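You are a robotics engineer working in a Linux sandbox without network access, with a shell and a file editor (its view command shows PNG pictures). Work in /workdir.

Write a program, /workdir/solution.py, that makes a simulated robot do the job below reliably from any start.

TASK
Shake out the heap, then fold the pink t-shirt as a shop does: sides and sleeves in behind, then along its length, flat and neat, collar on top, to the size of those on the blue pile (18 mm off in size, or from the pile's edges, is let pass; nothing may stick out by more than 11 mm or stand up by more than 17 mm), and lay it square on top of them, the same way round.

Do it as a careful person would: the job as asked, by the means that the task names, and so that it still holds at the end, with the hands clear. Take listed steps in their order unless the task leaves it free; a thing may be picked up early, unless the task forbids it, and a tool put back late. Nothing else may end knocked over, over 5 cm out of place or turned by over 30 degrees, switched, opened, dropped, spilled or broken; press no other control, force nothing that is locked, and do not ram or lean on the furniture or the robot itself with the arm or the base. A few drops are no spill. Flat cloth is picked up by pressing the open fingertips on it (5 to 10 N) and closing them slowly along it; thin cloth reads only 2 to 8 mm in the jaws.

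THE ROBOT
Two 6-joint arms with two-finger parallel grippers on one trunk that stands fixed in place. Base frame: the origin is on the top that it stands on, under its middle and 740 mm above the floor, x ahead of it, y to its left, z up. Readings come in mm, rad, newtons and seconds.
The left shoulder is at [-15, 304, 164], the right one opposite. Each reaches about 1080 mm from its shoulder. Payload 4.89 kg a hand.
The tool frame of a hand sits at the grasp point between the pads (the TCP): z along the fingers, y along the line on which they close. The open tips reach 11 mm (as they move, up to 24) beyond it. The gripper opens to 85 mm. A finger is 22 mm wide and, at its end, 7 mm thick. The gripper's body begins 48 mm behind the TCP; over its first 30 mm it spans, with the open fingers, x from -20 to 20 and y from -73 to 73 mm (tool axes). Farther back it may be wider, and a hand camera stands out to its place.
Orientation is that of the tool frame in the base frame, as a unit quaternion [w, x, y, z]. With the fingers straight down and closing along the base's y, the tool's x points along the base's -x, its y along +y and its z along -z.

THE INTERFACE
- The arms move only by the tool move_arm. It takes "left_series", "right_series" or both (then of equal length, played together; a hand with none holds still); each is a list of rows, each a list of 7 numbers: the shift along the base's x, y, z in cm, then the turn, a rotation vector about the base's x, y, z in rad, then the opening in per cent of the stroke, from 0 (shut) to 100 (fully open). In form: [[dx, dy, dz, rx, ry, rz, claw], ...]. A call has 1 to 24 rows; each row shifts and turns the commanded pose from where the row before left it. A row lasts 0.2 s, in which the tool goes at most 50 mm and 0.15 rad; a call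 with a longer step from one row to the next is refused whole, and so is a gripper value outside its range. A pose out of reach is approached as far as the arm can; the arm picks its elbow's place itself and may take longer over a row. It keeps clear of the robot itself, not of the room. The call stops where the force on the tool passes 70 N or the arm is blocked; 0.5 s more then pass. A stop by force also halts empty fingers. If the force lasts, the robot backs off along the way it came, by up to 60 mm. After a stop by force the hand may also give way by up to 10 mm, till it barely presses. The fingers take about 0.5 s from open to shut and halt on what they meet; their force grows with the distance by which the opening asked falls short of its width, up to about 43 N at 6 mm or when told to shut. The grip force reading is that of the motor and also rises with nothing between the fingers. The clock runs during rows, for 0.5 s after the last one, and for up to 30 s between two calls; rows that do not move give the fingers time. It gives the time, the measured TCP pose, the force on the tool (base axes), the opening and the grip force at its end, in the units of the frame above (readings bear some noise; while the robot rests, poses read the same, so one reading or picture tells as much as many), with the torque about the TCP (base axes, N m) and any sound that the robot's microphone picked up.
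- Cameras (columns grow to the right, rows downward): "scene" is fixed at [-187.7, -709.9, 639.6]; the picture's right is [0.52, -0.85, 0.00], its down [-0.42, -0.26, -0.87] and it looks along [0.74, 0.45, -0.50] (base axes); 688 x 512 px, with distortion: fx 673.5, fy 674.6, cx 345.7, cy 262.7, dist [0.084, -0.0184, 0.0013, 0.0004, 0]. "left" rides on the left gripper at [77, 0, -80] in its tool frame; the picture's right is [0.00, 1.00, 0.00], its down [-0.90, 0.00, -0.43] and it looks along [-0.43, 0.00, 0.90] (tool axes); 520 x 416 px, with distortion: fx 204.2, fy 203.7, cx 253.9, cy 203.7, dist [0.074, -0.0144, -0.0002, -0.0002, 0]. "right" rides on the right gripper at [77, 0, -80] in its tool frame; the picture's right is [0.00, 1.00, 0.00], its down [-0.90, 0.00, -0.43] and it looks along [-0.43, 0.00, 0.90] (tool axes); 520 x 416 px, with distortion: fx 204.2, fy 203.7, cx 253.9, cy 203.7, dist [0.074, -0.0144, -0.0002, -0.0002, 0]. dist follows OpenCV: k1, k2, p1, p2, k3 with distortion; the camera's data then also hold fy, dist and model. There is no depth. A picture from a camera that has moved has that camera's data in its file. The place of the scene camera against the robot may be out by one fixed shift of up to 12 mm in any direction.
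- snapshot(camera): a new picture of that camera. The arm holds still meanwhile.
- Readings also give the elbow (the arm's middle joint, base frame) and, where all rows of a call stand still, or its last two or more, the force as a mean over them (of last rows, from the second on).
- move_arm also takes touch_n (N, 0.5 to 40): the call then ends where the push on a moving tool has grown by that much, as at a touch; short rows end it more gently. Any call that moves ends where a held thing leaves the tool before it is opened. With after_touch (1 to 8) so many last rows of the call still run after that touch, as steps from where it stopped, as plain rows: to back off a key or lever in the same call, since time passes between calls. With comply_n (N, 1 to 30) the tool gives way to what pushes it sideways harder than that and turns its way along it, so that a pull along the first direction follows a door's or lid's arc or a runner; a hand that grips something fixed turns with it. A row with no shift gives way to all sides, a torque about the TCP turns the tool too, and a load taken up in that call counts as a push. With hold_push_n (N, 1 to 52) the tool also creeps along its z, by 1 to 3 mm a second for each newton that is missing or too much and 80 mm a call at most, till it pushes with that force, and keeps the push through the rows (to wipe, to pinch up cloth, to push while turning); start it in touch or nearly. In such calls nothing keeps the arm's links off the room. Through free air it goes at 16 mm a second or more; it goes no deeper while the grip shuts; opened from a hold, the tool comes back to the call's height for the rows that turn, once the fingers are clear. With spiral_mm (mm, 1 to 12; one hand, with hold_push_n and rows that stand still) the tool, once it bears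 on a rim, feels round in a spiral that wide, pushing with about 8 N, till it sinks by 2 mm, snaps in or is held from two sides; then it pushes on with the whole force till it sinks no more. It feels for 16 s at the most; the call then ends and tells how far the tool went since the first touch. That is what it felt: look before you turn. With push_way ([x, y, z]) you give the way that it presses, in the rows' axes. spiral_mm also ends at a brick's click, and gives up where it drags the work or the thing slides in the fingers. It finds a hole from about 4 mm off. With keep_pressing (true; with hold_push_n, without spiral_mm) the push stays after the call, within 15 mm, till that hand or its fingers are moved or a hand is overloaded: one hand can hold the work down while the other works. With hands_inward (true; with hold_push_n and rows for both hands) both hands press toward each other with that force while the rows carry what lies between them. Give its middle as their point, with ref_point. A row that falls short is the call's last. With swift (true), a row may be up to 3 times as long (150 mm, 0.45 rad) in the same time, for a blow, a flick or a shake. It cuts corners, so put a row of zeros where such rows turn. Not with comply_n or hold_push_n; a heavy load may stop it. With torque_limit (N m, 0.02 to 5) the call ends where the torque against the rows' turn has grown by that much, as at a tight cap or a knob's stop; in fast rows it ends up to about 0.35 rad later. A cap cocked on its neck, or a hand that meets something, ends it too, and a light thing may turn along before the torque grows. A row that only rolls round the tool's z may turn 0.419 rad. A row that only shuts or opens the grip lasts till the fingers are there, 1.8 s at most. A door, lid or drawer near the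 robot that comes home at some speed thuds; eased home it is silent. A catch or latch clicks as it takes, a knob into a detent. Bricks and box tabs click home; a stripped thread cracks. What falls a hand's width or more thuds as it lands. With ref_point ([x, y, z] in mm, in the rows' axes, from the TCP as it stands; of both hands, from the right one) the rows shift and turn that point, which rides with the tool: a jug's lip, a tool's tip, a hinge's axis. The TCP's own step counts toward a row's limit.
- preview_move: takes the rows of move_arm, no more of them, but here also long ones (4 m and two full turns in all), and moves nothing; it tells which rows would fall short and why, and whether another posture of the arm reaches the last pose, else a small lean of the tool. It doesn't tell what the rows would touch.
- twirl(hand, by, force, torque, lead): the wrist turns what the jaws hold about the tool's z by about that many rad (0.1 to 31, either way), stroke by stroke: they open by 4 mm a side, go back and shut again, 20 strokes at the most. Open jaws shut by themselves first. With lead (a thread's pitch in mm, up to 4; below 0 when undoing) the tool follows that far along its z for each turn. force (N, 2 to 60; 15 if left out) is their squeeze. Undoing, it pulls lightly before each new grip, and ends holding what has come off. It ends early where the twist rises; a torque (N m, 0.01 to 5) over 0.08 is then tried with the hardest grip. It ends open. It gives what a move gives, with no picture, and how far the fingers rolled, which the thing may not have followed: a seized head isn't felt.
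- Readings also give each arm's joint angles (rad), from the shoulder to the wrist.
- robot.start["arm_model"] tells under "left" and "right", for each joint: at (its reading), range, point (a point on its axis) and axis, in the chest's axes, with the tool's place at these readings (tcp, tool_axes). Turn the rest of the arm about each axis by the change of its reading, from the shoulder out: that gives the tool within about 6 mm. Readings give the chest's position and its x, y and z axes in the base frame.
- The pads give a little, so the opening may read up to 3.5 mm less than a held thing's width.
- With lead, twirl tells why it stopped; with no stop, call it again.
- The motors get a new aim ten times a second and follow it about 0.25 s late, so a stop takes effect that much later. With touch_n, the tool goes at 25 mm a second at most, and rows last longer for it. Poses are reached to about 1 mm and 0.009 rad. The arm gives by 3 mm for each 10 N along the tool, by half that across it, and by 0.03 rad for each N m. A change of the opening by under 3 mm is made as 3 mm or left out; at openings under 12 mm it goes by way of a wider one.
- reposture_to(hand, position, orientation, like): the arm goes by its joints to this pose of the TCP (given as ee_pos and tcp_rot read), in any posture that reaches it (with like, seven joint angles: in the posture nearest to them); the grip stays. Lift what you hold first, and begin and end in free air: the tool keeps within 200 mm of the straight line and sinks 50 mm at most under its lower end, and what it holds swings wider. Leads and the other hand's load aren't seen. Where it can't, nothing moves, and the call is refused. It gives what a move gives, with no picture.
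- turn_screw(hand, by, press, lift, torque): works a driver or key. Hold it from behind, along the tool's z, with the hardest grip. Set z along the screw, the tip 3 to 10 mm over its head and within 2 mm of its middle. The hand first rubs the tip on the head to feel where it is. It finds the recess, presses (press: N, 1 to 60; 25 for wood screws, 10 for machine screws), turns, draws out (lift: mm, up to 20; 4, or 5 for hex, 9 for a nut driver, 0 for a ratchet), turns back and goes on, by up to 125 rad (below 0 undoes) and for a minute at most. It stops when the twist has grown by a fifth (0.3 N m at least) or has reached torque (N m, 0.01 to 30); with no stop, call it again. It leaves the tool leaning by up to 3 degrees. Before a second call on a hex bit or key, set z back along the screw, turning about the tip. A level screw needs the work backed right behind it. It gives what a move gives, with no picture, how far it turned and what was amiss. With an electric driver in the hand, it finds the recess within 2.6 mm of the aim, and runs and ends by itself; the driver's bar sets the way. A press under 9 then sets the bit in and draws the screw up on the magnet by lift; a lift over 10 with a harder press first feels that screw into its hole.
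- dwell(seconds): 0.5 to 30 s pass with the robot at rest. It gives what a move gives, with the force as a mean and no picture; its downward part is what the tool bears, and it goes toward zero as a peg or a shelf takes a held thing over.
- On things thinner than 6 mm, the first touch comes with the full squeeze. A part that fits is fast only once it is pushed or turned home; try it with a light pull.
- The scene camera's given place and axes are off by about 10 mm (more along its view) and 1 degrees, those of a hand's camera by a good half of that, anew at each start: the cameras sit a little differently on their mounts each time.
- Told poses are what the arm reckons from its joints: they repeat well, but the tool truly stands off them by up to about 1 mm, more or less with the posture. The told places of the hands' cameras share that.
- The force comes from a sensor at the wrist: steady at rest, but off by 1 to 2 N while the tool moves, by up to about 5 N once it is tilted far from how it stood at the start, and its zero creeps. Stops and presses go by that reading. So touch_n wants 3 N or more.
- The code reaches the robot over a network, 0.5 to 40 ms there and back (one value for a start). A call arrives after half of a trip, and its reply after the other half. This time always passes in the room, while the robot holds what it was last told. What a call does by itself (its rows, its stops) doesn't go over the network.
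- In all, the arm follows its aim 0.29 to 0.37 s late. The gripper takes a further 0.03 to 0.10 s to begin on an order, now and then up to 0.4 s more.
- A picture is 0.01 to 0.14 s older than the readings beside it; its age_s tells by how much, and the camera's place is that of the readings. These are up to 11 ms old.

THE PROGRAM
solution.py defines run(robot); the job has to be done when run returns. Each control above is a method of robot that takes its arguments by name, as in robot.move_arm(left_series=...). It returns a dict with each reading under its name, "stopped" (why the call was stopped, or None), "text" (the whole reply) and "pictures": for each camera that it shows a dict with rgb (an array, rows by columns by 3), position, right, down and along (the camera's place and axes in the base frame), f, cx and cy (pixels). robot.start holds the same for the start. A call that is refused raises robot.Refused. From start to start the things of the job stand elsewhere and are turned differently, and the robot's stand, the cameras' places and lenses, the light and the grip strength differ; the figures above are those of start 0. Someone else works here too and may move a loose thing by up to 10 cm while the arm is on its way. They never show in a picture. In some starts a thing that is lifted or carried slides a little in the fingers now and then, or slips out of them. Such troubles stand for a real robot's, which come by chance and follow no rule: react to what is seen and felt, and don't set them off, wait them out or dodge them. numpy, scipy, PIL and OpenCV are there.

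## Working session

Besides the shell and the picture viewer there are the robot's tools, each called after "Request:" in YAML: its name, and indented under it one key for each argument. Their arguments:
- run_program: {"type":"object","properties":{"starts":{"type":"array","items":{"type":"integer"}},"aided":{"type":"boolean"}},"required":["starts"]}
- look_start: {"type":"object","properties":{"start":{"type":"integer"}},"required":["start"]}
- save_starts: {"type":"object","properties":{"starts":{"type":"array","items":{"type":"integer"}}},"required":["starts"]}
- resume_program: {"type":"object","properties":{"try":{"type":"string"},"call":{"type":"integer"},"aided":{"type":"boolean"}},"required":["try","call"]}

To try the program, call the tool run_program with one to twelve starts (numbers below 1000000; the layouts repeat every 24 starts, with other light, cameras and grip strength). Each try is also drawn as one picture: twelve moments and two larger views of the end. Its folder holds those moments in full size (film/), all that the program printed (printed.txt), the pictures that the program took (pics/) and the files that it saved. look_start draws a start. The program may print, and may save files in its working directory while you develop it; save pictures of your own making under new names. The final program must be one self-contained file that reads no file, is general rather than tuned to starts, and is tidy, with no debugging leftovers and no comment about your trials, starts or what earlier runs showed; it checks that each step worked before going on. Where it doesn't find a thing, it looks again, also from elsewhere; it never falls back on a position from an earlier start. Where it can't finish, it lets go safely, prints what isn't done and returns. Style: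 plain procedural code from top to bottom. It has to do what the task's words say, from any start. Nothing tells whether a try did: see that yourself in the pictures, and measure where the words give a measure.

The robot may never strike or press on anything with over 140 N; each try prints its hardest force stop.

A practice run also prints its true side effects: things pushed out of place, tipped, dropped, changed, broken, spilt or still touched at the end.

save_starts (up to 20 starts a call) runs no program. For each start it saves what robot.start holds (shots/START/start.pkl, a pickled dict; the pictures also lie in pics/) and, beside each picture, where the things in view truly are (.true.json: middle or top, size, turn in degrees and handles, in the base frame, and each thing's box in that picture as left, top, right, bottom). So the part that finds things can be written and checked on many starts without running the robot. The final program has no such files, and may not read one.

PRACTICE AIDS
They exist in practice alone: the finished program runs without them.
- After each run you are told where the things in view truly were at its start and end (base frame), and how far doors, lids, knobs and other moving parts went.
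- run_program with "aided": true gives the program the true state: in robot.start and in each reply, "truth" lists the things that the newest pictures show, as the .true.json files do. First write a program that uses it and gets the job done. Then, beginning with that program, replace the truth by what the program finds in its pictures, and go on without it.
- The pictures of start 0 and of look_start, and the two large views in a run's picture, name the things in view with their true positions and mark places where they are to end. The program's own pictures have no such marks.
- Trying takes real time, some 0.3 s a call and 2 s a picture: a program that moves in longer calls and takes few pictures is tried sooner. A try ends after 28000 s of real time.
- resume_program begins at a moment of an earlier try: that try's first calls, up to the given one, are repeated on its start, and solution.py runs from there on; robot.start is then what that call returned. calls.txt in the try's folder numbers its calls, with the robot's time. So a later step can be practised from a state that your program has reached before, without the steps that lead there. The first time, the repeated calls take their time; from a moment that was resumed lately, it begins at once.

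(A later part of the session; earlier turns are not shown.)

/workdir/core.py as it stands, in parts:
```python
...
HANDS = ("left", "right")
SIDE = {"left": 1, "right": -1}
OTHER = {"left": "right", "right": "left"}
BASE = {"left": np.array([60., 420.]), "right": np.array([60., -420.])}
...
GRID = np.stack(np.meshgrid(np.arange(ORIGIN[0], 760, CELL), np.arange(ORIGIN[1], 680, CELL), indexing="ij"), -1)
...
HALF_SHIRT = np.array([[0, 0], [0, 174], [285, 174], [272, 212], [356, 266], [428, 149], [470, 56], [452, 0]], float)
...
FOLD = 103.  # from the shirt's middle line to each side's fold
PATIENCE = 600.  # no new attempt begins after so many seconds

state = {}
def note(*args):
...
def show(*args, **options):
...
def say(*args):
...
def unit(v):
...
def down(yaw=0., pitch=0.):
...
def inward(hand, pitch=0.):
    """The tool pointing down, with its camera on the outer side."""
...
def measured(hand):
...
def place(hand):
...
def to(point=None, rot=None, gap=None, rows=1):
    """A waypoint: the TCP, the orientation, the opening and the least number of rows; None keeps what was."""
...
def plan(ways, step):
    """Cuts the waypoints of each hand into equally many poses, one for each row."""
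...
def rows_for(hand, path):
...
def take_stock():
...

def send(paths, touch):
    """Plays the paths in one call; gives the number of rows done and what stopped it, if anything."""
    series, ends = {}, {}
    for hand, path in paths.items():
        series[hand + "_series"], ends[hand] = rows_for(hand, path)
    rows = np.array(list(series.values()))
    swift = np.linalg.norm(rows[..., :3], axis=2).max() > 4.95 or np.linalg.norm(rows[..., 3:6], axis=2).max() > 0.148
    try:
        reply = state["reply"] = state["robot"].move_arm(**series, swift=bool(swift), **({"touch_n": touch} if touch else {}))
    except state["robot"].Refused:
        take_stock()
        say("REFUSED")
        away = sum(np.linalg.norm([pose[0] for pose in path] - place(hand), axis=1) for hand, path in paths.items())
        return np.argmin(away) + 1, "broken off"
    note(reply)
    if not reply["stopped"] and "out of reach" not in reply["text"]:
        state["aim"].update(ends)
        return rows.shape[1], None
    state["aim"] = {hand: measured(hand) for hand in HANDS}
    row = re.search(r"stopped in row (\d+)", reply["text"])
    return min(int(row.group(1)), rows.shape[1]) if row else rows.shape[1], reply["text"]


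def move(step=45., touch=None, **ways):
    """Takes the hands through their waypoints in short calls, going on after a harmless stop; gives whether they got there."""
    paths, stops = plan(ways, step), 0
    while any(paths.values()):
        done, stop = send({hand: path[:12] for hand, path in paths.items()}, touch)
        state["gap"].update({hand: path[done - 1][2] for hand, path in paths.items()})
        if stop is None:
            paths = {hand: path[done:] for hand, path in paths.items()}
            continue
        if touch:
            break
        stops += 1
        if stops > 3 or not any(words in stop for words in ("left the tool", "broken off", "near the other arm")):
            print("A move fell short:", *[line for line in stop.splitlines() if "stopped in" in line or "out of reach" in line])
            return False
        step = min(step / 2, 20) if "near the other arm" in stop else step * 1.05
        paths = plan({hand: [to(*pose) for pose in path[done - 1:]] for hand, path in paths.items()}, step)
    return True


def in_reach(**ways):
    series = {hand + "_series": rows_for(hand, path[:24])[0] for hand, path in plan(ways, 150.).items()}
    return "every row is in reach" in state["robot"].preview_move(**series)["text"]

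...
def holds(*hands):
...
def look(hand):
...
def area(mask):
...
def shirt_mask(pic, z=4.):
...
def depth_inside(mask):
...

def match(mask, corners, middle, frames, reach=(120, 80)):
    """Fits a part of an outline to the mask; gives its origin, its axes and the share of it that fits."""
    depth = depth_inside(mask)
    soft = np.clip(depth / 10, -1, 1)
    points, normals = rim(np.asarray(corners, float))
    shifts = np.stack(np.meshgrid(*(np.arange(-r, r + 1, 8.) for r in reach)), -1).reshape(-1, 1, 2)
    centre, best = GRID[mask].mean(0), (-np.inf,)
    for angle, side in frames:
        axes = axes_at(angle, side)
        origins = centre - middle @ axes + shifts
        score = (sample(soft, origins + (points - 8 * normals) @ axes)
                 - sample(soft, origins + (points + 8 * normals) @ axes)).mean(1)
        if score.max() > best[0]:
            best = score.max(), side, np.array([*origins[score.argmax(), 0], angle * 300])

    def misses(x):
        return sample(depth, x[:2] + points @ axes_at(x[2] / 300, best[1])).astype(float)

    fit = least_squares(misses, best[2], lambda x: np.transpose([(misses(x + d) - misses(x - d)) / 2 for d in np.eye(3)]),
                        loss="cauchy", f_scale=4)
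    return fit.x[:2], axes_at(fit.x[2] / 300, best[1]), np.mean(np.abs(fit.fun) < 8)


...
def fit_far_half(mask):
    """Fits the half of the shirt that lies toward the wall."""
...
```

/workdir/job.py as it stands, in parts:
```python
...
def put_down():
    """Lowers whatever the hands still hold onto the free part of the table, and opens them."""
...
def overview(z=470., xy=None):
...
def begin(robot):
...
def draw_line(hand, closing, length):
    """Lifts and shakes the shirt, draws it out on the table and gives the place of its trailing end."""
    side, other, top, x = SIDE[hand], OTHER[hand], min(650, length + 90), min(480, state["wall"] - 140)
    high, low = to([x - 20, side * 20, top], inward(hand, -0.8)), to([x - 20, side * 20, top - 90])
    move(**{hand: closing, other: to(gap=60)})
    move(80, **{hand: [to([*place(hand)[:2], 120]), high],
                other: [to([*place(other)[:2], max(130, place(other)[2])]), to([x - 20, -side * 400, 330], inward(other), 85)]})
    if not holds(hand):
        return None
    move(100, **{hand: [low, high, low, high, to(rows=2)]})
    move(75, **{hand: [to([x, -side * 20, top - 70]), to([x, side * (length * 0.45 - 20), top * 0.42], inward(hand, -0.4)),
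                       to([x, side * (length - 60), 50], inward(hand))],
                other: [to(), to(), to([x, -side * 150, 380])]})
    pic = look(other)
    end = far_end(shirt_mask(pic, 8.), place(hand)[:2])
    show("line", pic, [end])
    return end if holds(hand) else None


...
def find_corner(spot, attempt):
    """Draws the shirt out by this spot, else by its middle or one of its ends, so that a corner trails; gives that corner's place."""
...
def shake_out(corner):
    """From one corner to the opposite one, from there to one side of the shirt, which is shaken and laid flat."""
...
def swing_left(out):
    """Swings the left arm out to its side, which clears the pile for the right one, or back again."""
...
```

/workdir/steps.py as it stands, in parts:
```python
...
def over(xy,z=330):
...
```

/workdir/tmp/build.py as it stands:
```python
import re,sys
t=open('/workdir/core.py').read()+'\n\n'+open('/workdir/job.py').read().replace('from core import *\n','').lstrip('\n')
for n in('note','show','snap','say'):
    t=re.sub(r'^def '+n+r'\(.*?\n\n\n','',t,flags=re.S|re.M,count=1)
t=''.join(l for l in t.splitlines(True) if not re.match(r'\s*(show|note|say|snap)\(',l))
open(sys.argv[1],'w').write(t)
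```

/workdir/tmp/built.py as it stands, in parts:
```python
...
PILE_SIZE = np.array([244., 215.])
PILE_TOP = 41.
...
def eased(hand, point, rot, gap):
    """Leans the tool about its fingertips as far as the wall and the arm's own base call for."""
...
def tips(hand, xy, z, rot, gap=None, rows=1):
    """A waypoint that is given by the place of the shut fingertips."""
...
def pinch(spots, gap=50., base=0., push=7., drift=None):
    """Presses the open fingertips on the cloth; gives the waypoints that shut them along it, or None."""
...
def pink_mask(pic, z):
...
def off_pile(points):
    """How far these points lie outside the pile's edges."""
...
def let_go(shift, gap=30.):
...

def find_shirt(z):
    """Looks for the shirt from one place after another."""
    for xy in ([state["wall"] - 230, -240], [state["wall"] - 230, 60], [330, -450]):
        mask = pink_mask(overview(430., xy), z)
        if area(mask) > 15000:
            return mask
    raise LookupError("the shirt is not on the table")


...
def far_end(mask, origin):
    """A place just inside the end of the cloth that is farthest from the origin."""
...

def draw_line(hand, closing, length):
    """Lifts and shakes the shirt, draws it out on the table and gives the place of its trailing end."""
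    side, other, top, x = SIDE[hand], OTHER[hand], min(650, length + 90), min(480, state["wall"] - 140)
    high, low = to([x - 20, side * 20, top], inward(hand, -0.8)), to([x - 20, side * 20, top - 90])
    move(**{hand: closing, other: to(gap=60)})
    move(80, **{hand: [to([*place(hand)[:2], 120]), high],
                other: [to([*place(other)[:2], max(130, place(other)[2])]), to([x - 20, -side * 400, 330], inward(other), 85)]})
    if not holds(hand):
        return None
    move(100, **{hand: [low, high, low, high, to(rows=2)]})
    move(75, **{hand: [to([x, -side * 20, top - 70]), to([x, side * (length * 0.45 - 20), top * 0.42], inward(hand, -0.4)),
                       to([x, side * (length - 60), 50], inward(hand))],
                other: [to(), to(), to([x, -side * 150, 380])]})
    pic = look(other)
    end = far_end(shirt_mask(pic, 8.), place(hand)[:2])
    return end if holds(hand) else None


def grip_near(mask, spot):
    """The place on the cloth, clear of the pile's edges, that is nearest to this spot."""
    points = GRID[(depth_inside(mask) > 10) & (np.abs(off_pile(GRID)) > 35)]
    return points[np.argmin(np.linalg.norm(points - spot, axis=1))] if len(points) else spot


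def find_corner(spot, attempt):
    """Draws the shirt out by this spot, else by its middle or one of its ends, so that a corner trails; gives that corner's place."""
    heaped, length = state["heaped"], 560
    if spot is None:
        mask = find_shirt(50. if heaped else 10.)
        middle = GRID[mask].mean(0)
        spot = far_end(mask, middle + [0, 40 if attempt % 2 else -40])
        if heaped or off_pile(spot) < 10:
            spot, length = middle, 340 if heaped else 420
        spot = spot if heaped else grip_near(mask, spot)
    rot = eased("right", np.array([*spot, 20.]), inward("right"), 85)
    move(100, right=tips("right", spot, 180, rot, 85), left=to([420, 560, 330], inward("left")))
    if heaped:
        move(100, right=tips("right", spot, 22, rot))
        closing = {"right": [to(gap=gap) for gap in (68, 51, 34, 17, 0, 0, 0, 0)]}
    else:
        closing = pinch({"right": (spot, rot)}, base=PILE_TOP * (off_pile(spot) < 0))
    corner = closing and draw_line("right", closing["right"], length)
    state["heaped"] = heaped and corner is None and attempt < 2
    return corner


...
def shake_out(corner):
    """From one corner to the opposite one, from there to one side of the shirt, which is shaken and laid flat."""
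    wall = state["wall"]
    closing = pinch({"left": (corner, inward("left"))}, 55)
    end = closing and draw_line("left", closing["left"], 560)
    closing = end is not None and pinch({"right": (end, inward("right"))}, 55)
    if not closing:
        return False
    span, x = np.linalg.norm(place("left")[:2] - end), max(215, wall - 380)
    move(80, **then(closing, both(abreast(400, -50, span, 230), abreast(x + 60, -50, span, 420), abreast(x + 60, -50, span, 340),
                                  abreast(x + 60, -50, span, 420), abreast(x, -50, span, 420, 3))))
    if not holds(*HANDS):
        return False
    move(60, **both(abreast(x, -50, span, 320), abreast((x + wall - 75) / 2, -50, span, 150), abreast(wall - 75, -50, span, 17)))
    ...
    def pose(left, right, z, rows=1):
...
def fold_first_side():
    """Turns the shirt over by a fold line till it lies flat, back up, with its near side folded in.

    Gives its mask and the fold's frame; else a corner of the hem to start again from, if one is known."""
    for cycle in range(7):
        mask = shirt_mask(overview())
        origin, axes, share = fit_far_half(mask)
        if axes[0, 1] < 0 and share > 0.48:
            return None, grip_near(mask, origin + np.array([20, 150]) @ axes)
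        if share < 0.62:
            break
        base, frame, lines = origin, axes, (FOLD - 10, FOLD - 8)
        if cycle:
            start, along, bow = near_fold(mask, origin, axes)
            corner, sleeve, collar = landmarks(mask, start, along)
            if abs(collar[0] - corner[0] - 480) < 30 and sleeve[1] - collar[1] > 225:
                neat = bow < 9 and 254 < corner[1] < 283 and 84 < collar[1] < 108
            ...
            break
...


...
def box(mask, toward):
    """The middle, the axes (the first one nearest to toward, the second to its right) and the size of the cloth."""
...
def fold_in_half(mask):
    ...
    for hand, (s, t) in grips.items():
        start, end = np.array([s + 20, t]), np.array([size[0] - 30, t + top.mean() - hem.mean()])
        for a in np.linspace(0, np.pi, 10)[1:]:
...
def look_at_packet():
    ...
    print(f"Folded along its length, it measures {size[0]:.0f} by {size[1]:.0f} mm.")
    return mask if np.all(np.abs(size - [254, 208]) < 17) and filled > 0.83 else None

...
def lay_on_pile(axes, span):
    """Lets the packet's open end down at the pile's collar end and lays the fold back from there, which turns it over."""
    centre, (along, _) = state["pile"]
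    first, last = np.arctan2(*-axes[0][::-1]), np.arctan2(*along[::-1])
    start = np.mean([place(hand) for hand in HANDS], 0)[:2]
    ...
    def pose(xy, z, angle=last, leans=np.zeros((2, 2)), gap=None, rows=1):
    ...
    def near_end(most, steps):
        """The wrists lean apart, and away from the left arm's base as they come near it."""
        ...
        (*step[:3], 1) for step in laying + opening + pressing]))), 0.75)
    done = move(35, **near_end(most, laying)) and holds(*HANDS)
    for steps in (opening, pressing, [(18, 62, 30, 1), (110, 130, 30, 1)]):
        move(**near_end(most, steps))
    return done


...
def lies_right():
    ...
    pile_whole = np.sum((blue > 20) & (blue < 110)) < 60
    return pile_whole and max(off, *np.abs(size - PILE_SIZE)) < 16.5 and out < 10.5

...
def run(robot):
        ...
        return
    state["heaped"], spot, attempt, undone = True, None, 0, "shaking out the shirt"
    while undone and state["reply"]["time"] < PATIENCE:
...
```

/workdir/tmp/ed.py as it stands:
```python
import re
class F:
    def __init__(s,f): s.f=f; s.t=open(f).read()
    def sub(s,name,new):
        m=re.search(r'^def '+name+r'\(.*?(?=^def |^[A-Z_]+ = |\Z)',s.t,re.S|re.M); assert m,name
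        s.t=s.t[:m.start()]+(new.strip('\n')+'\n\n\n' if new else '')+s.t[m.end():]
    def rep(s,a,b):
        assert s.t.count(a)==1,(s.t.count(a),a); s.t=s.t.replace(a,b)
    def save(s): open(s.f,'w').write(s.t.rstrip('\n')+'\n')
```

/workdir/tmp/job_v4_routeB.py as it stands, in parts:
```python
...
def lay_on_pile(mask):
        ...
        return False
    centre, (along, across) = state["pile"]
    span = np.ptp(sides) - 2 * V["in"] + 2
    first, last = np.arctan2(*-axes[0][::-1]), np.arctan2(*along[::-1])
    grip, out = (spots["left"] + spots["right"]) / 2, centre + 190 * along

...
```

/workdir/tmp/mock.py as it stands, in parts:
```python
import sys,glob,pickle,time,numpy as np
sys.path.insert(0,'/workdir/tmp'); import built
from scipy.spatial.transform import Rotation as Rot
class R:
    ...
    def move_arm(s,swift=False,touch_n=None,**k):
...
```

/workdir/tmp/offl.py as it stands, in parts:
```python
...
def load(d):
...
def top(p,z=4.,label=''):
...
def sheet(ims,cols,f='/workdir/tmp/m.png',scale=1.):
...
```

```bash
cd /workdir; cat > tmp/e3.py <<'E'
import sys,re; sys.path.insert(0,'/workdir/tmp')
from ed import F
c=F('/workdir/core.py')
c.rep('PATIENCE = 600.','PATIENCE = 750.')
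c.sub('send','''
def send(paths, touch):
    """Plays the paths in one call; gives the number of rows done and what went amiss, if anything."""
    series, ends = {}, {}
    for hand, path in paths.items():
        series[hand + "_series"], ends[hand] = rows_for(hand, path)
    rows = np.array(list(series.values()))
    swift = np.linalg.norm(rows[..., :3], axis=2).max() > 4.95 or np.linalg.norm(rows[..., 3:6], axis=2).max() > 0.148
    try:
        reply = state["reply"] = state["robot"].move_arm(**series, swift=bool(swift), **({"touch_n": touch} if touch else {}))
    except state["robot"].Refused:
        take_stock()
        away = sum(np.linalg.norm([pose[0] for pose in path] - place(hand), axis=1) for hand, path in paths.items())
        return np.argmin(away) + 1, "broken off"
    note(reply)
    if not reply["stopped"] and "out of reach" not in reply["text"]:
        state["aim"].update(ends)
        return rows.shape[1], None
    state["aim"] = {hand: measured(hand) for hand in HANDS}
    row = re.search(r"stopped in row (\\d+)", reply["text"])
    amiss = " ".join(line for line in reply["text"].splitlines() if "stopped in" in line or "out of reach" in line)
    return min(int(row.group(1)), rows.shape[1]) if row else rows.shape[1], amiss or str(reply["stopped"])
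''')
c.sub('move','''
def move(step=45., touch=None, **ways):
    """Takes the hands through their waypoints in short calls, going on after a harmless stop; gives whether they got there."""
    paths, stops = plan(ways, step), 0
    while any(paths.values()):
        done, amiss = send({hand: path[:12] for hand, path in paths.items()}, touch)
        state["gap"].update({hand: path[done - 1][2] for hand, path in paths.items()})
        rest = {hand: path[done:] for hand, path in paths.items()}
        if amiss is None:
            paths = rest
            continue
        if touch:
            break
        stops += 1
        if stops < 4 and any(words in amiss for words in ("left the tool", "broken off", "near the other arm")):
            step = min(step / 2, 20) if "near the other arm" in amiss else step
            rest = {hand: path[done - 1:] for hand, path in paths.items()}
        elif stops > 3 or "stopped" in amiss or "other arm" in amiss or not any(rest.values()):
            print("A move fell short:", amiss)
            return False
        paths = plan({hand: [to(*pose) for pose in path] for hand, path in rest.items()}, step * 1.05)
    return True
''')
c.save()
j=F('/workdir/job.py')
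m=re.search(r'^def grip_near\(.*?(?=^def )',j.t,re.S|re.M).group(0); j.rep(m,'')
j.rep('def draw_line(','''def grip_near(mask, spot):
    """The place on the cloth, clear of the wall and of the pile's edges, that is nearest to this spot."""
    points = GRID[(depth_inside(mask) > 6) & (np.abs(off_pile(GRID)) > 35) & (GRID[..., 0] < state["wall"] - 36)]
    return points[np.argmin(np.linalg.norm(points - spot, axis=1))] if len(points) else spot


def upright(hand, spot):
    """The tool pointing down; close to the wall it closes along the wall."""
    return inward(hand) if spot[0] < state["wall"] - 85 else down()


def draw_line(''')
j.rep('''    end = far_end(shirt_mask(pic, 8.), place(hand)[:2])
''','''    mask = shirt_mask(pic, 8.)
    end = grip_near(mask, far_end(mask, place(hand)[:2]))
''')
j.rep('''    pic = look(other)
    mask = shirt_mask(pic, 8.)
''','''    mask = shirt_mask(look(other), 8.)
''')
j.rep('show("line", pic, [end])','show("line", None, [end])')
j.rep('np.array([*spot, 20.]), inward("right"), 85)','np.array([*spot, 20.]), upright("right", spot), 85)')
j.rep('{"left": (corner, inward("left"))}','{"left": (corner, upright("left", corner))}')
j.rep('{"right": (end, inward("right"))}','{"right": (end, upright("right", end))}')
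j.rep('''    centre, (along, _) = state["pile"]
''','''    centre, (along, across) = state["pile"]
    off_base = centre - 124 * along + 98 * across - BASE["left"]
    centre = centre - 3 * across + np.clip(105 - np.linalg.norm(off_base), 0, 11) * unit(off_base)
''')
j.rep('''    done = move(35, **near_end(most, laying)) and holds(*HANDS)
''','''    move(35, **near_end(most, laying))
''')
j.rep('''        move(**near_end(most, steps))
    return done
''','''        move(**near_end(most, steps))
    return True
''')
j.rep('''which turns it over."""''','''which turns it over.

    It keeps a little off the left arm's base. Gives whether the packet reached the pile."""''')
j.save()
E
python3 tmp/e3.py; python3 tmp/build.py tmp/built.py; python3 tmp/mock.py runs/050_start17; sed -n '/^def lay_on_pile/,/^def swing_left/p' job.py; grep -c . runs/051_start46/calls.txt; tail -2 runs/051_start46/calls.txt
```

```text
With both sides in, the shirt measures 498 by 203 mm.
Folded along its length, it measures 244 by 208 mm.
On the pile it measures 251 by 218 mm, is 4 mm off the edges and sticks out by 5 mm.
Done.
runs/050_start17 183.90000000000006 98 4 2.735872983932495
def lay_on_pile(axes, span):
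    """Lets the packet's open end down at the pile's collar end and lays the fold back from there, which turns it over.

    It keeps a little off the left arm's base. Gives whether the packet reached the pile."""
    centre, (along, across) = state["pile"]
    off_base = centre - 124 * along + 98 * across - BASE["left"]
    centre = centre - 3 * across + np.clip(105 - np.linalg.norm(off_base), 0, 11) * unit(off_base)
    first, last = np.arctan2(*-axes[0][::-1]), np.arctan2(*along[::-1])
    start = np.mean([place(hand) for hand in HANDS], 0)[:2]
    hang, end = 218, centre - 91 * along
    out = end + (hang + 30) * along

    def pose(xy, z, angle=last, leans=np.zeros((2, 2)), gap=None, rows=1):
        frame, poses = axes_at(angle, 1), {}
        for hand, toward in zip(HANDS, leans):
            rot = lean(turned(hand, frame[0]), toward @ frame)
            point = np.array([*(xy + np.array([-22 * toward[0], SIDE[hand] * span / 2]) @ frame), PILE_TOP + z + 10 + 5 * toward[1]])
            poses[hand] = to(point - rot.apply([0, 0, tip(0) - 10]), rot, gap, rows)
        return poses

    def near_end(most, steps):
        """The wrists lean apart, and away from the left arm's base as they come near it."""
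        poses = []
        for u, z, gap, rows in steps:
            aside = max(most - 0.0035 * u, 0)
            leans = np.array([[0.2, aside], [-0.3, np.clip(aside - 0.3, 0, 0.1)]]) * np.clip(2 - u / 110, 0, 1)
            poses.append(pose(end + u * along, z, last, leans, gap, rows))
        return both(*poses)

    carry = [pose(start + (out - start) * share, hang + 40, first + (last - first) * min(1.3 * share, 1))
             for share in np.linspace(0, 1, 7)[1:]]
    if not move(70, **both(*carry, pose(out, hang + 8, rows=3))) or not holds(*HANDS):
        return False
    laying = [(hang - 25, hang - 22, 0, 1), (hang - 110, hang - 75, 0, 1), (38, 75, 0, 1), (10, 35, 0, 1), (0, 17, 0, 2)]
    opening, pressing = [(0, 17, 30, 3), (0, 52, 30, 3)], [(14, 52, 30, 1), (14, 6, 30, 3), (14, 6, 30, 1), (14, 55, 30, 2)]
    most = next((most for most in np.arange(0, 0.75, 0.05) if in_reach(**near_end(most - 0.1, [
        (*step[:3], 1) for step in laying + opening + pressing]))), 0.75)
    say("lay leans", most)
    move(35, **near_end(most, laying))
    for steps in (opening, pressing, [(18, 62, 30, 1), (110, 130, 30, 1)]):
        move(**near_end(most, steps))
    return True


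def swing_left(out):
145
144 242.9 s move_arm
145 242.9 s snapshot
```

```bash
cd /workdir; cat > solution.py <<'E'
import sys,pickle
sys.path.insert(0,'/workdir')
from dbg import *
from job import *
import job
def run(robot):
    begin(robot); state.update(pickle.load(open('/workdir/runs/051_start25/cal.pkl','rb')))
    mask=shirt_mask(look('left'),8.); corner=grip_near(mask,far_end(mask,place('right')[:2])); show('line',None,[corner]); print(corner,state['wall'])
    print(shake_out(corner))
    mask=shirt_mask(overview()); o,ax,share=fit_far_half(mask); show("flat", None, [], [o + HALF_SHIRT @ ax]); print(share,ax)
E
```

```text
(no output)
```

Request:
resume_program:
  try: "051_start25"
  call: 59
  aided: true

```text
start 25: the program ran to its end; ended at 171 s after 27 calls; force stops 0; side effects: none; picture: runs/052_start25/film.png
truly, at the start (base frame, mm): pink t-shirt middle [393.0, -245.0, 35.0], its own corners (two of the hem, then the upper outer ends) [[313.0, -244.0, 2.0], [388.0, -223.0, 1.0], [414.0, -343.0, 1.0], [330.0, -175.0, 3.0]], the middle of its top edge [488.0, -294.0, 2.0], 17% lying open
truly, at the end (base frame, mm): pink t-shirt middle [354.0, -177.0, 4.0], its own corners (two of the hem, then the upper outer ends) [[586.0, -360.0, 9.0], [303.0, -432.0, 15.0], [284.0, -99.0, 2.0], [550.0, 21.0, 7.0]], the middle of its top edge [270.0, 23.0, 2.0], 86% lying open; folded blue t-shirt middle [205.0, 218.0, 31.0], turned -105.0 degrees; folded blue t-shirt middle [215.0, 218.0, 10.0], turned -108.0 degrees
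[606. -42.] 644.0
True
0.8923076923076924 [[-0.3  1. ]
 [ 1.   0.3]]
```

```bash
cd /workdir; cat > solution.py <<'E'
import sys,pickle
sys.path.insert(0,'/workdir')
from dbg import *
from job import *
import job
def run(robot):
    begin(robot); state.update(pickle.load(open('/workdir/runs/051_start46/cal.pkl','rb'))); state['heaped']=False
    look('right'); 
    put_down(); swing_left(out=False)
    corner=find_corner(None,1); print(corner)
    if corner is None: return
    print(shake_out(corner))
    mask=shirt_mask(overview()); o,ax,share=fit_far_half(mask); show("flat", None, [], [o + HALF_SHIRT @ ax]); print(share,ax)
E
```

```text
(no output)
```

Request:
resume_program:
  try: "051_start46"
  call: 145
  aided: true

```text
start 46: the program ran to its end; ended at 254 s after 8 calls; force stops 0; side effects: none; picture: runs/053_start46/film.png
truly, at the start (base frame, mm): pink t-shirt middle [318.0, -286.0, 35.0], its own corners (two of the hem, then the upper outer ends) [[238.0, -272.0, 2.0], [316.0, -263.0, 1.0], [323.0, -386.0, 1.0], [266.0, -206.0, 3.0]], the middle of its top edge [404.0, -348.0, 2.0], 17% lying open
truly, at the end (base frame, mm): pink t-shirt middle [82.0, 204.0, 51.0], its own corners (two of the hem, then the upper outer ends) [[205.0, 259.0, 49.0], [222.0, 148.0, 47.0], [109.0, 264.0, 55.0], [111.0, 151.0, 51.0]], the middle of its top edge [201.0, 212.0, 49.0], 28% lying open; folded blue t-shirt middle [96.0, 204.0, 31.0], turned -87.0 degrees; folded blue t-shirt middle [105.0, 210.0, 10.0], turned -90.0 degrees
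253.0 ['left hand out of reach, approached as far as the arm can: row 5 (row 5: the arm would meet the other arm; short by 3.0 mm and 0.035 rad)']
A move fell short: left hand out of reach, approached as far as the arm can: row 5 (row 5: the arm would meet the other arm; short by 3.0 mm and 0.035 rad)
253.9 ['right hand out of reach, approached as far as the arm can: row 1 (row 1: the arm would meet the other arm; short by 68.0 mm and 0.14 rad)']
A move fell short: right hand out of reach, approached as far as the arm can: row 1 (row 1: the arm would meet the other arm; short by 68.0 mm and 0.14 rad)
None
```

```bash
cd /workdir; cat > tmp/e4.py <<'E'
import sys,re; sys.path.insert(0,'/workdir/tmp')
from ed import F
j=F('/workdir/job.py')
j.sub('find_corner','''
def take_off_pile(mask):
    """Lifts a shirt that lies on or by the pile and lets it down in a heap on the free part of the table."""
    centre, axes = state["pile"]
    spot, free = grip_near(mask, centre + 80 * axes[0]), [state["wall"] - 210, -150]
    move(110, left=tips("left", spot, 200, inward("left"), 50), right=to([340, -520, 330], inward("right")))
    closing = pinch({"left": (spot, inward("left"))}, base=PILE_TOP * (off_pile(spot) < 0))
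    if closing and move(**closing) and holds("left"):
        move(80, left=[to(place("left") + [20, 0, 120]), tips("left", [free[0], spot[1] - 60], 520, inward("left")),
                       tips("left", free, 500, inward("left")), tips("left", free, 90, inward("left"))])
        state["heaped"] = True
    let_go([0, 0], 60)


def find_corner(spot, attempt):
    """Draws the shirt out by this spot, else by its middle or one of its ends, so that a corner trails; gives that corner's place."""
    length = 560
    if spot is None:
        mask = find_shirt()
        if off_pile(GRID[mask].mean(0)) < 30 and not state["heaped"]:
            take_off_pile(mask)
            mask = find_shirt()
        spot = GRID[mask].mean(0)
        if state["heaped"]:
            length = 340
        else:
            spot = grip_near(mask & (off_pile(GRID) > 0), far_end(mask, spot + [0, 40 if attempt % 2 else -40]))
    rot = eased("right", np.array([*spot, 20.]), upright("right", spot), 85)
    move(100, right=tips("right", spot, 180, rot, 85), left=to([420, 560, 330], inward("left")))
    if state["heaped"]:
        move(100, right=tips("right", spot, 22, rot))
        closing = {"right": [to(gap=gap) for gap in (68, 51, 34, 17, 0, 0, 0, 0)]}
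    else:
        closing = pinch({"right": (spot, rot)})
    corner = closing and draw_line("right", closing["right"], length)
    state["heaped"] = state["heaped"] and corner is None and attempt < 2
    return corner
''')
j.rep('''def find_shirt(z):''','''def find_shirt():''')
j.rep('pink_mask(overview(430., xy), z)','pink_mask(overview(430., xy), 50. if state["heaped"] else 10.)')
j.rep('return None, grip_near(mask, origin + np.array([20, 150]) @ axes)','return None, grip_near(mask & (off_pile(GRID) > 0), origin + np.array([20, 150]) @ axes)')
j.rep('size[0] - 30, t + top','size[0] - 23, t + top')
j.rep('hang, end = 218, centre - 91 * along','hang, end = 220, centre - 89 * along')
j.rep('np.abs(size - [254, 208]) < 17','np.abs(size - [256, 208]) < 17')
j.rep('return pile_whole and max(off, *np.abs(size - PILE_SIZE)) < 16.5 and out < 10.5','return pile_whole and off < 17 and np.abs(size - PILE_SIZE).max() < 18 and out < 11')
j.save()
E
python3 tmp/e4.py; python3 tmp/build.py tmp/built.py; python3 tmp/mock.py runs/050_start17
```

```text
With both sides in, the shirt measures 498 by 203 mm.
Folded along its length, it measures 244 by 208 mm.
On the pile it measures 251 by 218 mm, is 4 mm off the edges and sticks out by 5 mm.
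Done.
runs/050_start17 183.90000000000006 98 4 3.096402883529663
```

Request:
resume_program:
  try: "051_start46"
  call: 145
  aided: true

```text
start 46: the program ran to its end; ended at 292 s after 25 calls; force stops 0; side effects: none; picture: runs/054_start46/film.png
truly, at the start (base frame, mm): pink t-shirt middle [318.0, -286.0, 35.0], its own corners (two of the hem, then the upper outer ends) [[238.0, -272.0, 2.0], [316.0, -263.0, 1.0], [323.0, -386.0, 1.0], [266.0, -206.0, 3.0]], the middle of its top edge [404.0, -348.0, 2.0], 17% lying open
truly, at the end (base frame, mm): pink t-shirt middle [395.0, -260.0, 25.0], its own corners (two of the hem, then the upper outer ends) [[486.0, -207.0, 10.0], [470.0, -259.0, 3.0], [390.0, -206.0, 58.0], [416.0, -311.0, 24.0]], the middle of its top edge [478.0, -236.0, 7.0], 18% lying open
[ 400. -388.]
289.1 ['left hand out of reach, approached as far as the arm can: row 5 (row 5: the arm would meet the other arm; short by 59.0 mm and 0.0 rad)']
A move fell short: left hand out of reach, approached as far as the arm can: row 5 (row 5: the arm would meet the other arm; short by 59.0 mm and 0.0 rad)
False
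0.3076923076923077 [[ 0. -1.]
 [ 1.  0.]]
```

```bash
cd /workdir; cat > tmp/v3.py <<'E'
from offl import *
ims=[]
for f in sorted(glob.glob('/workdir/runs/054_start46/p*.pkl')):
    p,t,st=pickle.load(open(f,'rb')); state.update(st); p['n']=int(f[-6:-4]); ims.append(top(p))
sheet(ims,3,scale=0.8)
E
cd tmp; python3 v3.py; cut -c1-170 ../runs/054_start46/log.txt | grep -v TRUTH
```

```text
[5s t=246.1] L[-110  769  350] F[-0.3  0.4 -0.5] w50.4 g0.1 R[216 183 364] F[-0.3 -1.  -0.5] w50.0 g0.0 
[8s t=249.2] L[375 520 330] F[ 0.4  0.3 -0.4] w85.2 g0.1 R[300 -40 280] F[-0.5 -0.4 -0.5] w50.0 g0.0 
[10s t=251.3] L[401 400 350] F[-0.4  0.3 -0.5] w85.2 g0.0 R[ 314 -240  430] F[-0.4  0.2 -0.2] w84.8 g0.0 
[16s t=253.3] L[180 204 223] F[ 0.6 -0.2 -0.5] w50.4 g0.0 R[ 340 -520  330] F[-0.7 -0.3 -0.2] w84.8 g0.0 
[17s t=254.4] L[180 204  91] F[ 0.2 -0.4 -0.8] w50.4 g0.0 R[ 340 -520  330] F[-0.5 -0.3 -0.3] w84.8 g0.1 
[28s t=255.5] L[181 204  66] F[-0.1  0.1  3.8] w50.8 g0.9 R[ 340 -520  330] F[-0.6 -0.3 -0.1] w84.8 g0.1 
[141s t=263.0] L[181 203  70] F[-0.9  0.1  8.4] w6.4 g10.2 R[ 340 -520  330] F[-0.2 -0.2 -0.4] w84.8 g0.0 
[180s t=266.1] L[ 335 -150  456] F[ 0.1 -0.6 -1.1] w6.0 g9.7 R[ 340 -520  330] F[-0.6 -0.5  0.1] w84.8 g0.0 
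[200s t=267.8] L[ 335 -150  114] F[ 0.8 -0.4 -0.1] w6.0 g9.5 R[ 340 -520  330] F[-0.7 -0.6  0.2] w84.8 g0.0 
[216s t=269.9] L[ 334 -150  183] F[ 0.2 -0.1 -0.9] w60.0 g0.1 R[ 340 -520  399] F[-0.6 -0.2 -0.5] w60.0 g0.0 
[224s t=272.2] L[400 400 350] F[-0.1 -0.2 -0.2] w85.2 g0.1 R[ 314 -239  430] F[-0.6 -0.6 -0.6] w84.8 g0.0 
[227s t=274.2] L[420 561 331] F[-0.5 -0.3  0.1] w85.2 g0.0 R[ 349 -151  202] F[-0.7 -0.3  0. ] w84.8 g0.0 
[240s t=276.2] L[420 560 331] F[ 0.2 -0.5  0.3] w85.2 g0.1 R[ 350 -151   44] F[-0.6 -0.5  0.9] w85.2 g0.3 
[303s t=279.7] L[420 560 330] F[ 0.  -0.4  0.2] w60.0 g0.0 R[ 350 -151   45] F[-0.7 -0.8  3.3] w17.2 g25.8 
[342s t=281.6] L[384 400 330] F[ 0.1 -0.2 -0.4] w85.2 g0.1 R[384 -19 428] F[-2.3  0.8 -1.5] w16.4 g25.5 
[383s t=284.4] L[384 400 330] F[ 0.1  0.2 -0.2] w85.2 g0.1 R[385 -20 430] F[-2.7  0.4 -1.3] w16.4 g24.8 
[437s t=287.1] L[404 150 380] F[-0.3 -0.1 -0.3] w85.2 g0.0 R[ 404 -279   51] F[-0.8  0.4  1.7] w16.4 g25.7 
[481s t=289.1] L[ 401 -182  201] F[ 0.1  0.1 -0.5] w55.2 g0.0 R[ 404 -279   50] F[-0.9  1.   1.4] w16.4 g24.8 ['left hand out of reach, approached as far as the arm can: 
[526s t=291.6] L[400 400 350] F[-0.6 -1.1 -0.2] w85.2 g0.0 R[313 -70 469] F[-0.2 -0.9 -1.1] w85.2 g0.0 
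```

View /workdir/tmp/m.png

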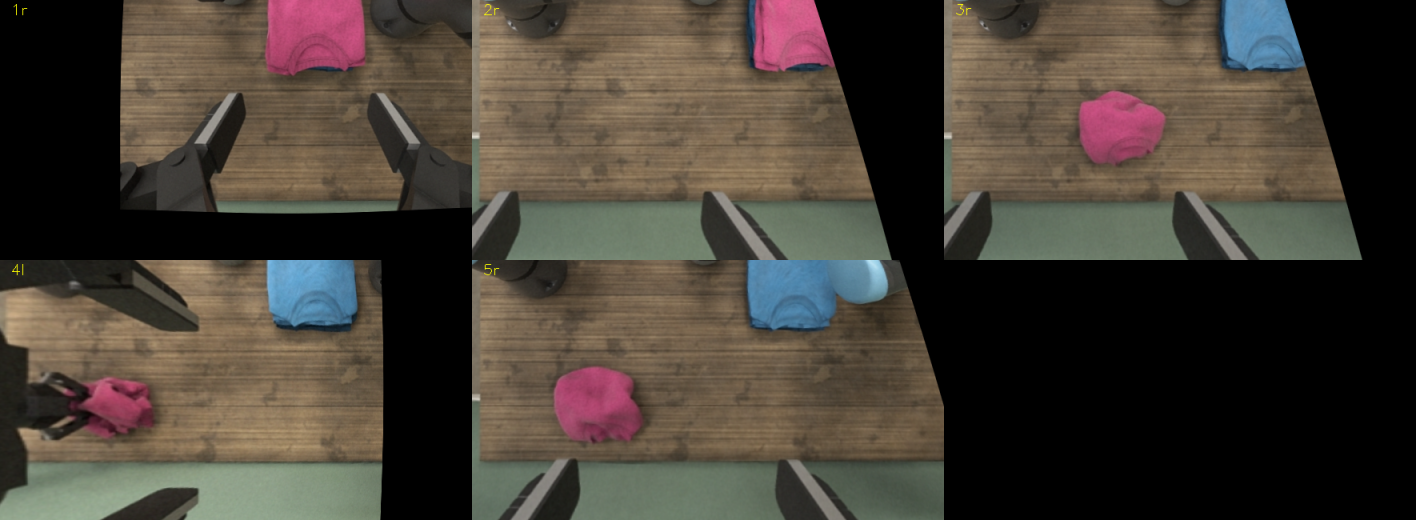

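```bash
cd /workdir; cat > tmp/e5.py <<'E'
import sys,re; sys.path.insert(0,'/workdir/tmp')
from ed import F
j=F('/workdir/job.py')
j.sub('take_off_pile','''
def grab(hand, spot, z):
    """Sets the wide open fingers over a heap or a bundle; gives the waypoints that shut them on what lies above z."""
    rot = eased(hand, np.array([*spot, z]), upright(hand, spot), 85)
    move(100, **{hand: [tips(hand, spot, 180, rot, 85), tips(hand, spot, z + 40, rot), tips(hand, spot, z, rot)]})
    return [to(gap=gap) for gap in (68, 51, 34, 17, 0, 0, 0, 0)]


def take_off_pile(mask, depth):
    """Lifts a shirt that lies on or by the pile by its upper layers and draws it out on the free part of the table."""
    centre, axes = state["pile"]
    spot, x = grip_near(mask, centre + 50 * axes[0]), state["wall"] - 170
    move(110, right=to([340, -540, 330], inward("right")))
    move(left=grab("left", spot, PILE_TOP * (off_pile(spot) < 0) + depth))
    if holds("left"):
        move(80, left=[to(place("left") + [20, 0, 120]), *(tips("left", [x, y], z, inward("left")) for y, z in (
            (spot[1] - 60, 520), (60, 440), (40, 520), (20, 440), (-230, 70)))])
    let_go([0, 0], 60)
''')
j.save()
E
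python3 tmp/e5.py; cat > solution.py <<'E'
import sys,pickle
sys.path.insert(0,'/workdir')
from dbg import *
from job import *
import job
def run(robot):
    begin(robot); state.update(pickle.load(open('/workdir/runs/051_start46/cal.pkl','rb'))); state['heaped']=False
    swing_left(out=False)
    mask=find_shirt()
    take_off_pile(mask,10)
    mask=find_shirt(); print(area(mask))
E
```

```text
(no output)
```

Request:
resume_program:
  try: "051_start46"
  call: 145
  aided: true

```text
start 46: the program ran to its end; ended at 272 s after 12 calls; force stops 0; side effects: none; picture: runs/055_start46/film.png
truly, at the start (base frame, mm): pink t-shirt middle [318.0, -286.0, 35.0], its own corners (two of the hem, then the upper outer ends) [[238.0, -272.0, 2.0], [316.0, -263.0, 1.0], [323.0, -386.0, 1.0], [266.0, -206.0, 3.0]], the middle of its top edge [404.0, -348.0, 2.0], 17% lying open
truly, at the end (base frame, mm): pink t-shirt middle [375.0, -103.0, 21.0], its own corners (two of the hem, then the upper outer ends) [[335.0, 80.0, 2.0], [313.0, 5.0, 4.0], [397.0, -186.0, 1.0], [302.0, -45.0, 43.0]], the middle of its top edge [436.0, -202.0, 33.0], 31% lying open
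57640.0
```

```bash
cd /workdir; cat > tmp/v3.py <<'E'
from offl import *
ims=[]
for f in sorted(glob.glob(sys.argv[1]+'/p*.pkl')):
    p,t,st=pickle.load(open(f,'rb')); state.update(st); p['n']=int(f[-6:-4]); ims.append(top(p))
sheet(ims,min(4,len(ims)),scale=0.7)
E
cd tmp; d=$(ls -d ../runs/* | tail -1); python3 v3.py $d; cut -c1-150 $d/log.txt | grep -v TRUTH
```

```text
[5s t=247.2] L[375 520 331] F[-0.2 -0.4 -0.4] w85.2 g0.0 R[300 -40 280] F[-0.8 -0.6 -0.3] w84.8 g0.1 
[8s t=249.3] L[400 400 350] F[0.3 0.3 0.1] w85.2 g0.1 R[ 314 -240  430] F[-0.4 -0.1 -0.4] w84.8 g0.1 
[12s t=251.1] L[400 400 350] F[0.1 0.2 0. ] w85.2 g0.2 R[ 340 -539  329] F[-1.  -0.1  0. ] w84.8 g0.0 
[17s t=253.4] L[149 201  75] F[ 0.4 -0.9 -0.9] w85.2 g0.1 R[ 340 -540  330] F[-1.1  0.1  0.1] w84.8 g0.0 
[148s t=261.9] L[150 200  75] F[-0.8 -0.4  1. ] w2.0 g24.5 R[ 340 -539  330] F[-1.1  0.   0.2] w84.8 g0.0 
[193s t=265.0] L[374  41 544] F[-0.3  0.2 -0.9] w2.0 g24.1 R[ 340 -539  330] F[-1.   0.2  0.1] w84.8 g0.0 
[224s t=267.3] L[ 374 -229   93] F[ 0.1 -0.1  0.1] w2.0 g24.2 R[ 340 -540  330] F[-0.9  0.1  0.1] w84.8 g0.0 
[244s t=269.4] L[ 374 -229  163] F[ 0.2 -0.2 -0.6] w60.4 g0.1 R[ 340 -539  400] F[-1.1 -0.1 -0.7] w60.0 g0.1 
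[247s t=271.9] L[401 400 350] F[-0.4 -0.6 -0.1] w85.2 g0.1 R[ 314 -239  429] F[-0.1 -0.4 -0.5] w84.8 g0.1 
```

View /workdir/tmp/m.png

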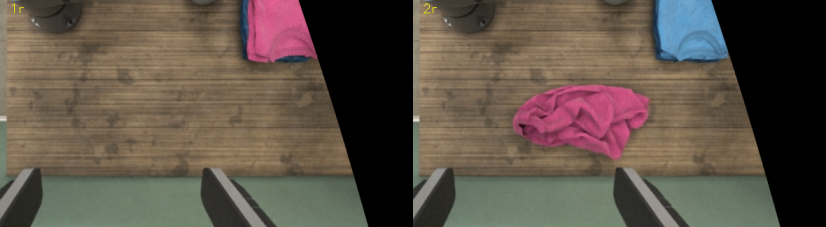

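```bash
cd /workdir; cat > tmp/e6.py <<'E'
import sys,re; sys.path.insert(0,'/workdir/tmp')
from ed import F
j=F('/workdir/job.py')
j.sub('grab','''
def grab(hand, spot, heights):
    """Shuts the wide open fingers over a heap or a bundle, lower each time, till they hold its upper layers."""
    rot = eased(hand, np.array([*spot, heights[-1]]), upright(hand, spot), 85)
    move(100, **{hand: tips(hand, spot, 180, rot, 85), OTHER[hand]: to([400, -SIDE[hand] * 550, 330], inward(OTHER[hand]))})
    for z in heights:
        move(100, **{hand: [to(gap=85, rows=2), tips(hand, spot, z, rot)]})
        move(**{hand: [to(gap=gap) for gap in (68, 51, 34, 17, 0, 0, 0, 0)]})
        if holds(hand):
            return True
    return False
''')
j.sub('take_off_pile','''
def take_off_pile(mask):
    """Lifts a shirt that lies on or by the pile and draws it out on the free part of the table."""
    centre, axes = state["pile"]
    spot, x = grip_near(mask, centre + 50 * axes[0]), state["wall"] - 170
    if grab("left", spot, PILE_TOP * (off_pile(spot) < 0) + np.array([22, 10, 3])):
        move(80, left=[to(place("left") + [20, 0, 120]), *(tips("left", [x, y], z, inward("left")) for y, z in (
            (spot[1] - 60, 520), (60, 440), (40, 520), (20, 440), (-230, 70)))])
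    let_go([0, 0], 60)
''')
j.sub('find_corner','''
def find_corner(spot, attempt):
    """Draws the shirt out by this spot, else by its middle or an end, so that a corner trails; gives that corner's place."""
    if spot is None:
        mask = find_shirt(10. if attempt else 50.)
        if attempt and off_pile(GRID[mask].mean(0)) < 30:
            take_off_pile(mask)
            mask = find_shirt(10.)
        middle, _, size = box(mask, [1, 0])
        if not attempt:
            return draw_line("right", 340) if grab("right", GRID[mask].mean(0), [22]) else None
        if size.max() < 310:
            return draw_line("right", 420) if grab("right", grip_near(mask, middle), [40, 24, 10]) else None
        spot = grip_near(mask & (off_pile(GRID) > 0), far_end(mask, GRID[mask].mean(0) + [0, 40 if attempt % 2 else -40]))
    move(100, right=tips("right", spot, 180, upright("right", spot), 50), left=to([400, 550, 330], inward("left")))
    closing = pinch({"right": (spot, upright("right", spot))})
    return draw_line("right", 560) if closing and move(**closing) else None
''')
j.rep('def draw_line(hand, closing, length):','def draw_line(hand, length):')
j.rep('''    move(**{hand: closing, other: to(gap=60)})
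''','')
j.rep('return end if holds(hand) else None','return end if holds(hand) and side * (place(hand)[1] - end[1]) > 150 else None')
j.rep('''    end = closing and draw_line("left", closing["left"], 560)
''','''    end = draw_line("left", 560) if closing and move(**closing, right=to(gap=60)) else None
''')
j.rep('def find_shirt():','def find_shirt(z):')
j.rep('50. if state["heaped"] else 10.)','z)')
j.rep('state["heaped"], spot, attempt, undone = True, None, 0,','spot, attempt, undone = None, 0,')
m=re.search(r'^def box\(.*?(?=^def )',j.t,re.S|re.M).group(0); j.rep(m,'')
j.save()
c=F('/workdir/core.py'); c.rep('def match(',m+'def match('); c.save()
E
python3 tmp/e6.py; grep -n heaped job.py; python3 tmp/build.py tmp/built.py; python3 tmp/mock.py runs/050_start17 -v | head -32 | cut -c1-150; python3 tmp/mock.py runs/050_start16; sed -n '/^def grip_near/,/^def stretch/p' tmp/built.py
```

```text
2.2 6 {'left': (array([400., 330., 420.]), 85), 'right': (array([ 400., -180.,  540.]), 85)}
3.9 6 {'left': (array([400., 180., 540.]), 85), 'right': (array([ 400., -330.,  420.]), 85)}
6.0 8 {'left': (array([290., 170., 260.]), 85), 'right': (array([ 400., -220.,  260.]), 85)}
7.3 4 {'left': (array([400., 150., 240.]), 85), 'right': (array([ 380., -330.,  330.]), 85)}
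8.8 5 {'left': (array([400., 400., 350.]), 85), 'right': (array([ 362., -240.,  430.]), 85)}
10.5 6 {'left': (array([400., 550., 330.]), 85), 'right': (array([ 332., -290.,  203.]), 85)}
11.8 4 {'left': (array([400., 550., 330.]), 85), 'right': (array([ 332., -290.,   45.]), 85)}
13.9 8 {'left': (array([400., 550., 330.]), 85), 'right': (array([ 332., -290.,   45.]), 0)}
15.8 7 {'left': (array([432., 400., 330.]), 85), 'right': (array([432., -20., 430.]), 0)}
17.5 6 {'left': (array([432., 400., 330.]), 85), 'right': (array([432., -20., 430.]), 0)}
20.0 10 {'left': (array([452., 150., 380.]), 85), 'right': (array([ 452., -280.,   50.]), 0)}
21.7 6 {'left': (array([406., -92.,  45.]), 55), 'right': (array([ 452., -280.,   50.]), 0)}
22.6 2 {'left': (array([406., -92.,  20.]), 55), 'right': (array([ 452., -280.,   50.]), 0)}
24.3 6 {'left': (array([406., -92.,  25.]), 0), 'right': (array([ 452., -280.,   50.]), 60)}
26.6 9 {'left': (array([432.,  20., 650.]), 0), 'right': (array([ 432., -400.,  330.]), 85)}
28.3 6 {'left': (array([432.,  20., 650.]), 0), 'right': (array([ 432., -400.,  330.]), 85)}
31.2 12 {'left': (array([452., 446.,  95.]), 0), 'right': (array([ 448., -200.,  370.]), 85)}
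31.9 1 {'left': (array([452., 500.,  50.]), 0), 'right': (array([ 452., -150.,  380.]), 85)}
33.4 5 {'left': (array([452., 500.,  50.]), 0), 'right': (array([432., -34.,  45.]), 55)}
34.3 2 {'left': (array([452., 500.,  50.]), 0), 'right': (array([432., -34.,  20.]), 55)}
37.2 12 {'left': (array([358., 217., 317.]), 0), 'right': (array([ 359., -317.,  316.]), 0)}
39.1 7 {'left': (array([216., 216., 443.]), 0), 'right': (array([ 222., -313.,  442.]), 0)}
41.6 10 {'left': (array([517., 217.,  40.]), 0), 'right': (array([ 517., -317.,   40.]), 0)}
44.3 11 {'left': (array([382.,  60., 440.]), 85), 'right': (array([ 517., -317.,   40.]), 0)}
46.0 6 {'left': (array([232., -48.,  47.]), 45), 'right': (array([ 517., -317.,   40.]), 0)}
46.9 2 {'left': (array([232., -48.,  22.]), 45), 'right': (array([ 517., -317.,   40.]), 0)}
49.8 12 {'left': (array([340.,   8., 353.]), 0), 'right': (array([ 430., -210.,   74.]), 0)}
52.7 12 {'left': (array([392.,  69., 565.]), 0), 'right': (array([ 392., -170.,  273.]), 0)}
54.4 6 {'left': (array([392., 167., 523.]), 0), 'right': (array([ 392., -247.,  523.]), 0)}
57.3 12 {'left': (array([372.,  60., 269.]), 0), 'right': (array([ 500., -334.,  269.]), 0)}
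59.6 9 {'left': (array([146.,   2.,  35.]), 0), 'right': (array([ 255., -398.,   34.]), 0)}
61.1 5 {'left': (array([160.,   6., 105.]), 30), 'right': (array([ 270., -394.,  104.]), 30)}
With both sides in, the shirt measures 496 by 204 mm.
Folded along its length, it measures 244 by 208 mm.
On the pile it measures 254 by 218 mm, is 7 mm off the edges and sticks out by 3 mm.
Done.
runs/050_start16 184.70000000000005 98 4 3.16252064704895
def grip_near(mask, spot):
    """The place on the cloth, clear of the wall and of the pile's edges, that is nearest to this spot."""
    points = GRID[(depth_inside(mask) > 6) & (np.abs(off_pile(GRID)) > 35) & (GRID[..., 0] < state["wall"] - 36)]
    return points[np.argmin(np.linalg.norm(points - spot, axis=1))] if len(points) else spot


def upright(hand, spot):
    """The tool pointing down; close to the wall it closes along the wall."""
    return inward(hand) if spot[0] < state["wall"] - 85 else down()


def draw_line(hand, length):
    """Lifts and shakes the shirt, draws it out on the table and gives the place of its trailing end."""
    side, other, top, x = SIDE[hand], OTHER[hand], min(650, length + 90), min(480, state["wall"] - 140)
    high, low = to([x - 20, side * 20, top], inward(hand, -0.8)), to([x - 20, side * 20, top - 90])
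    move(80, **{hand: [to([*place(hand)[:2], 120]), high],
                other: [to([*place(other)[:2], max(130, place(other)[2])]), to([x - 20, -side * 400, 330], inward(other), 85)]})
    if not holds(hand):
        return None
    move(100, **{hand: [low, high, low, high, to(rows=2)]})
    move(75, **{hand: [to([x, -side * 20, top - 70]), to([x, side * (length * 0.45 - 20), top * 0.42], inward(hand, -0.4)),
                       to([x, side * (length - 60), 50], inward(hand))],
                other: [to(), to(), to([x, -side * 150, 380])]})
    mask = shirt_mask(look(other), 8.)
    end = grip_near(mask, far_end(mask, place(hand)[:2]))
    return end if holds(hand) and side * (place(hand)[1] - end[1]) > 150 else None


def grab(hand, spot, heights):
    """Shuts the wide open fingers over a heap or a bundle, lower each time, till they hold its upper layers."""
    rot = eased(hand, np.array([*spot, heights[-1]]), upright(hand, spot), 85)
    move(100, **{hand: tips(hand, spot, 180, rot, 85), OTHER[hand]: to([400, -SIDE[hand] * 550, 330], inward(OTHER[hand]))})
    for z in heights:
        move(100, **{hand: [to(gap=85, rows=2), tips(hand, spot, z, rot)]})
        move(**{hand: [to(gap=gap) for gap in (68, 51, 34, 17, 0, 0, 0, 0)]})
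        if holds(hand):
            return True
    return False


def take_off_pile(mask):
    """Lifts a shirt that lies on or by the pile and draws it out on the free part of the table."""
    centre, axes = state["pile"]
    spot, x = grip_near(mask, centre + 50 * axes[0]), state["wall"] - 170
    if grab("left", spot, PILE_TOP * (off_pile(spot) < 0) + np.array([22, 10, 3])):
        move(80, left=[to(place("left") + [20, 0, 120]), *(tips("left", [x, y], z, inward("left")) for y, z in (
            (spot[1] - 60, 520), (60, 440), (40, 520), (20, 440), (-230, 70)))])
    let_go([0, 0], 60)


def find_corner(spot, attempt):
    """Draws the shirt out by this spot, else by its middle or an end, so that a corner trails; gives that corner's place."""
    if spot is None:
        mask = find_shirt(10. if attempt else 50.)
        if attempt and off_pile(GRID[mask].mean(0)) < 30:
            take_off_pile(mask)
            mask = find_shirt(10.)
        middle, _, size = box(mask, [1, 0])
        if not attempt:
            return draw_line("right", 340) if grab("right", GRID[mask].mean(0), [22]) else None
        if size.max() < 310:
            return draw_line("right", 420) if grab("right", grip_near(mask, middle), [40, 24, 10]) else None
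        spot = grip_near(mask & (off_pile(GRID) > 0), far_end(mask, GRID[mask].mean(0) + [0, 40 if attempt % 2 else -40]))
    move(100, right=tips("right", spot, 180, upright("right", spot), 50), left=to([400, 550, 330], inward("left")))
    closing = pinch({"right": (spot, upright("right", spot))})
    return draw_line("right", 560) if closing and move(**closing) else None


def stretch(most):Exception ignored on flushing sys.stdout:
BrokenPipeError: [Errno 32] Broken pipe
```

```bash
cd /workdir; cp core.py tmp/core_v9.py; cp job.py tmp/job_v9.py; cp tmp/built.py solution.py; cp solution.py tmp/solution_v9.py; grep -c "show(\|say(\|note(" solution.py
```

```text
0
```

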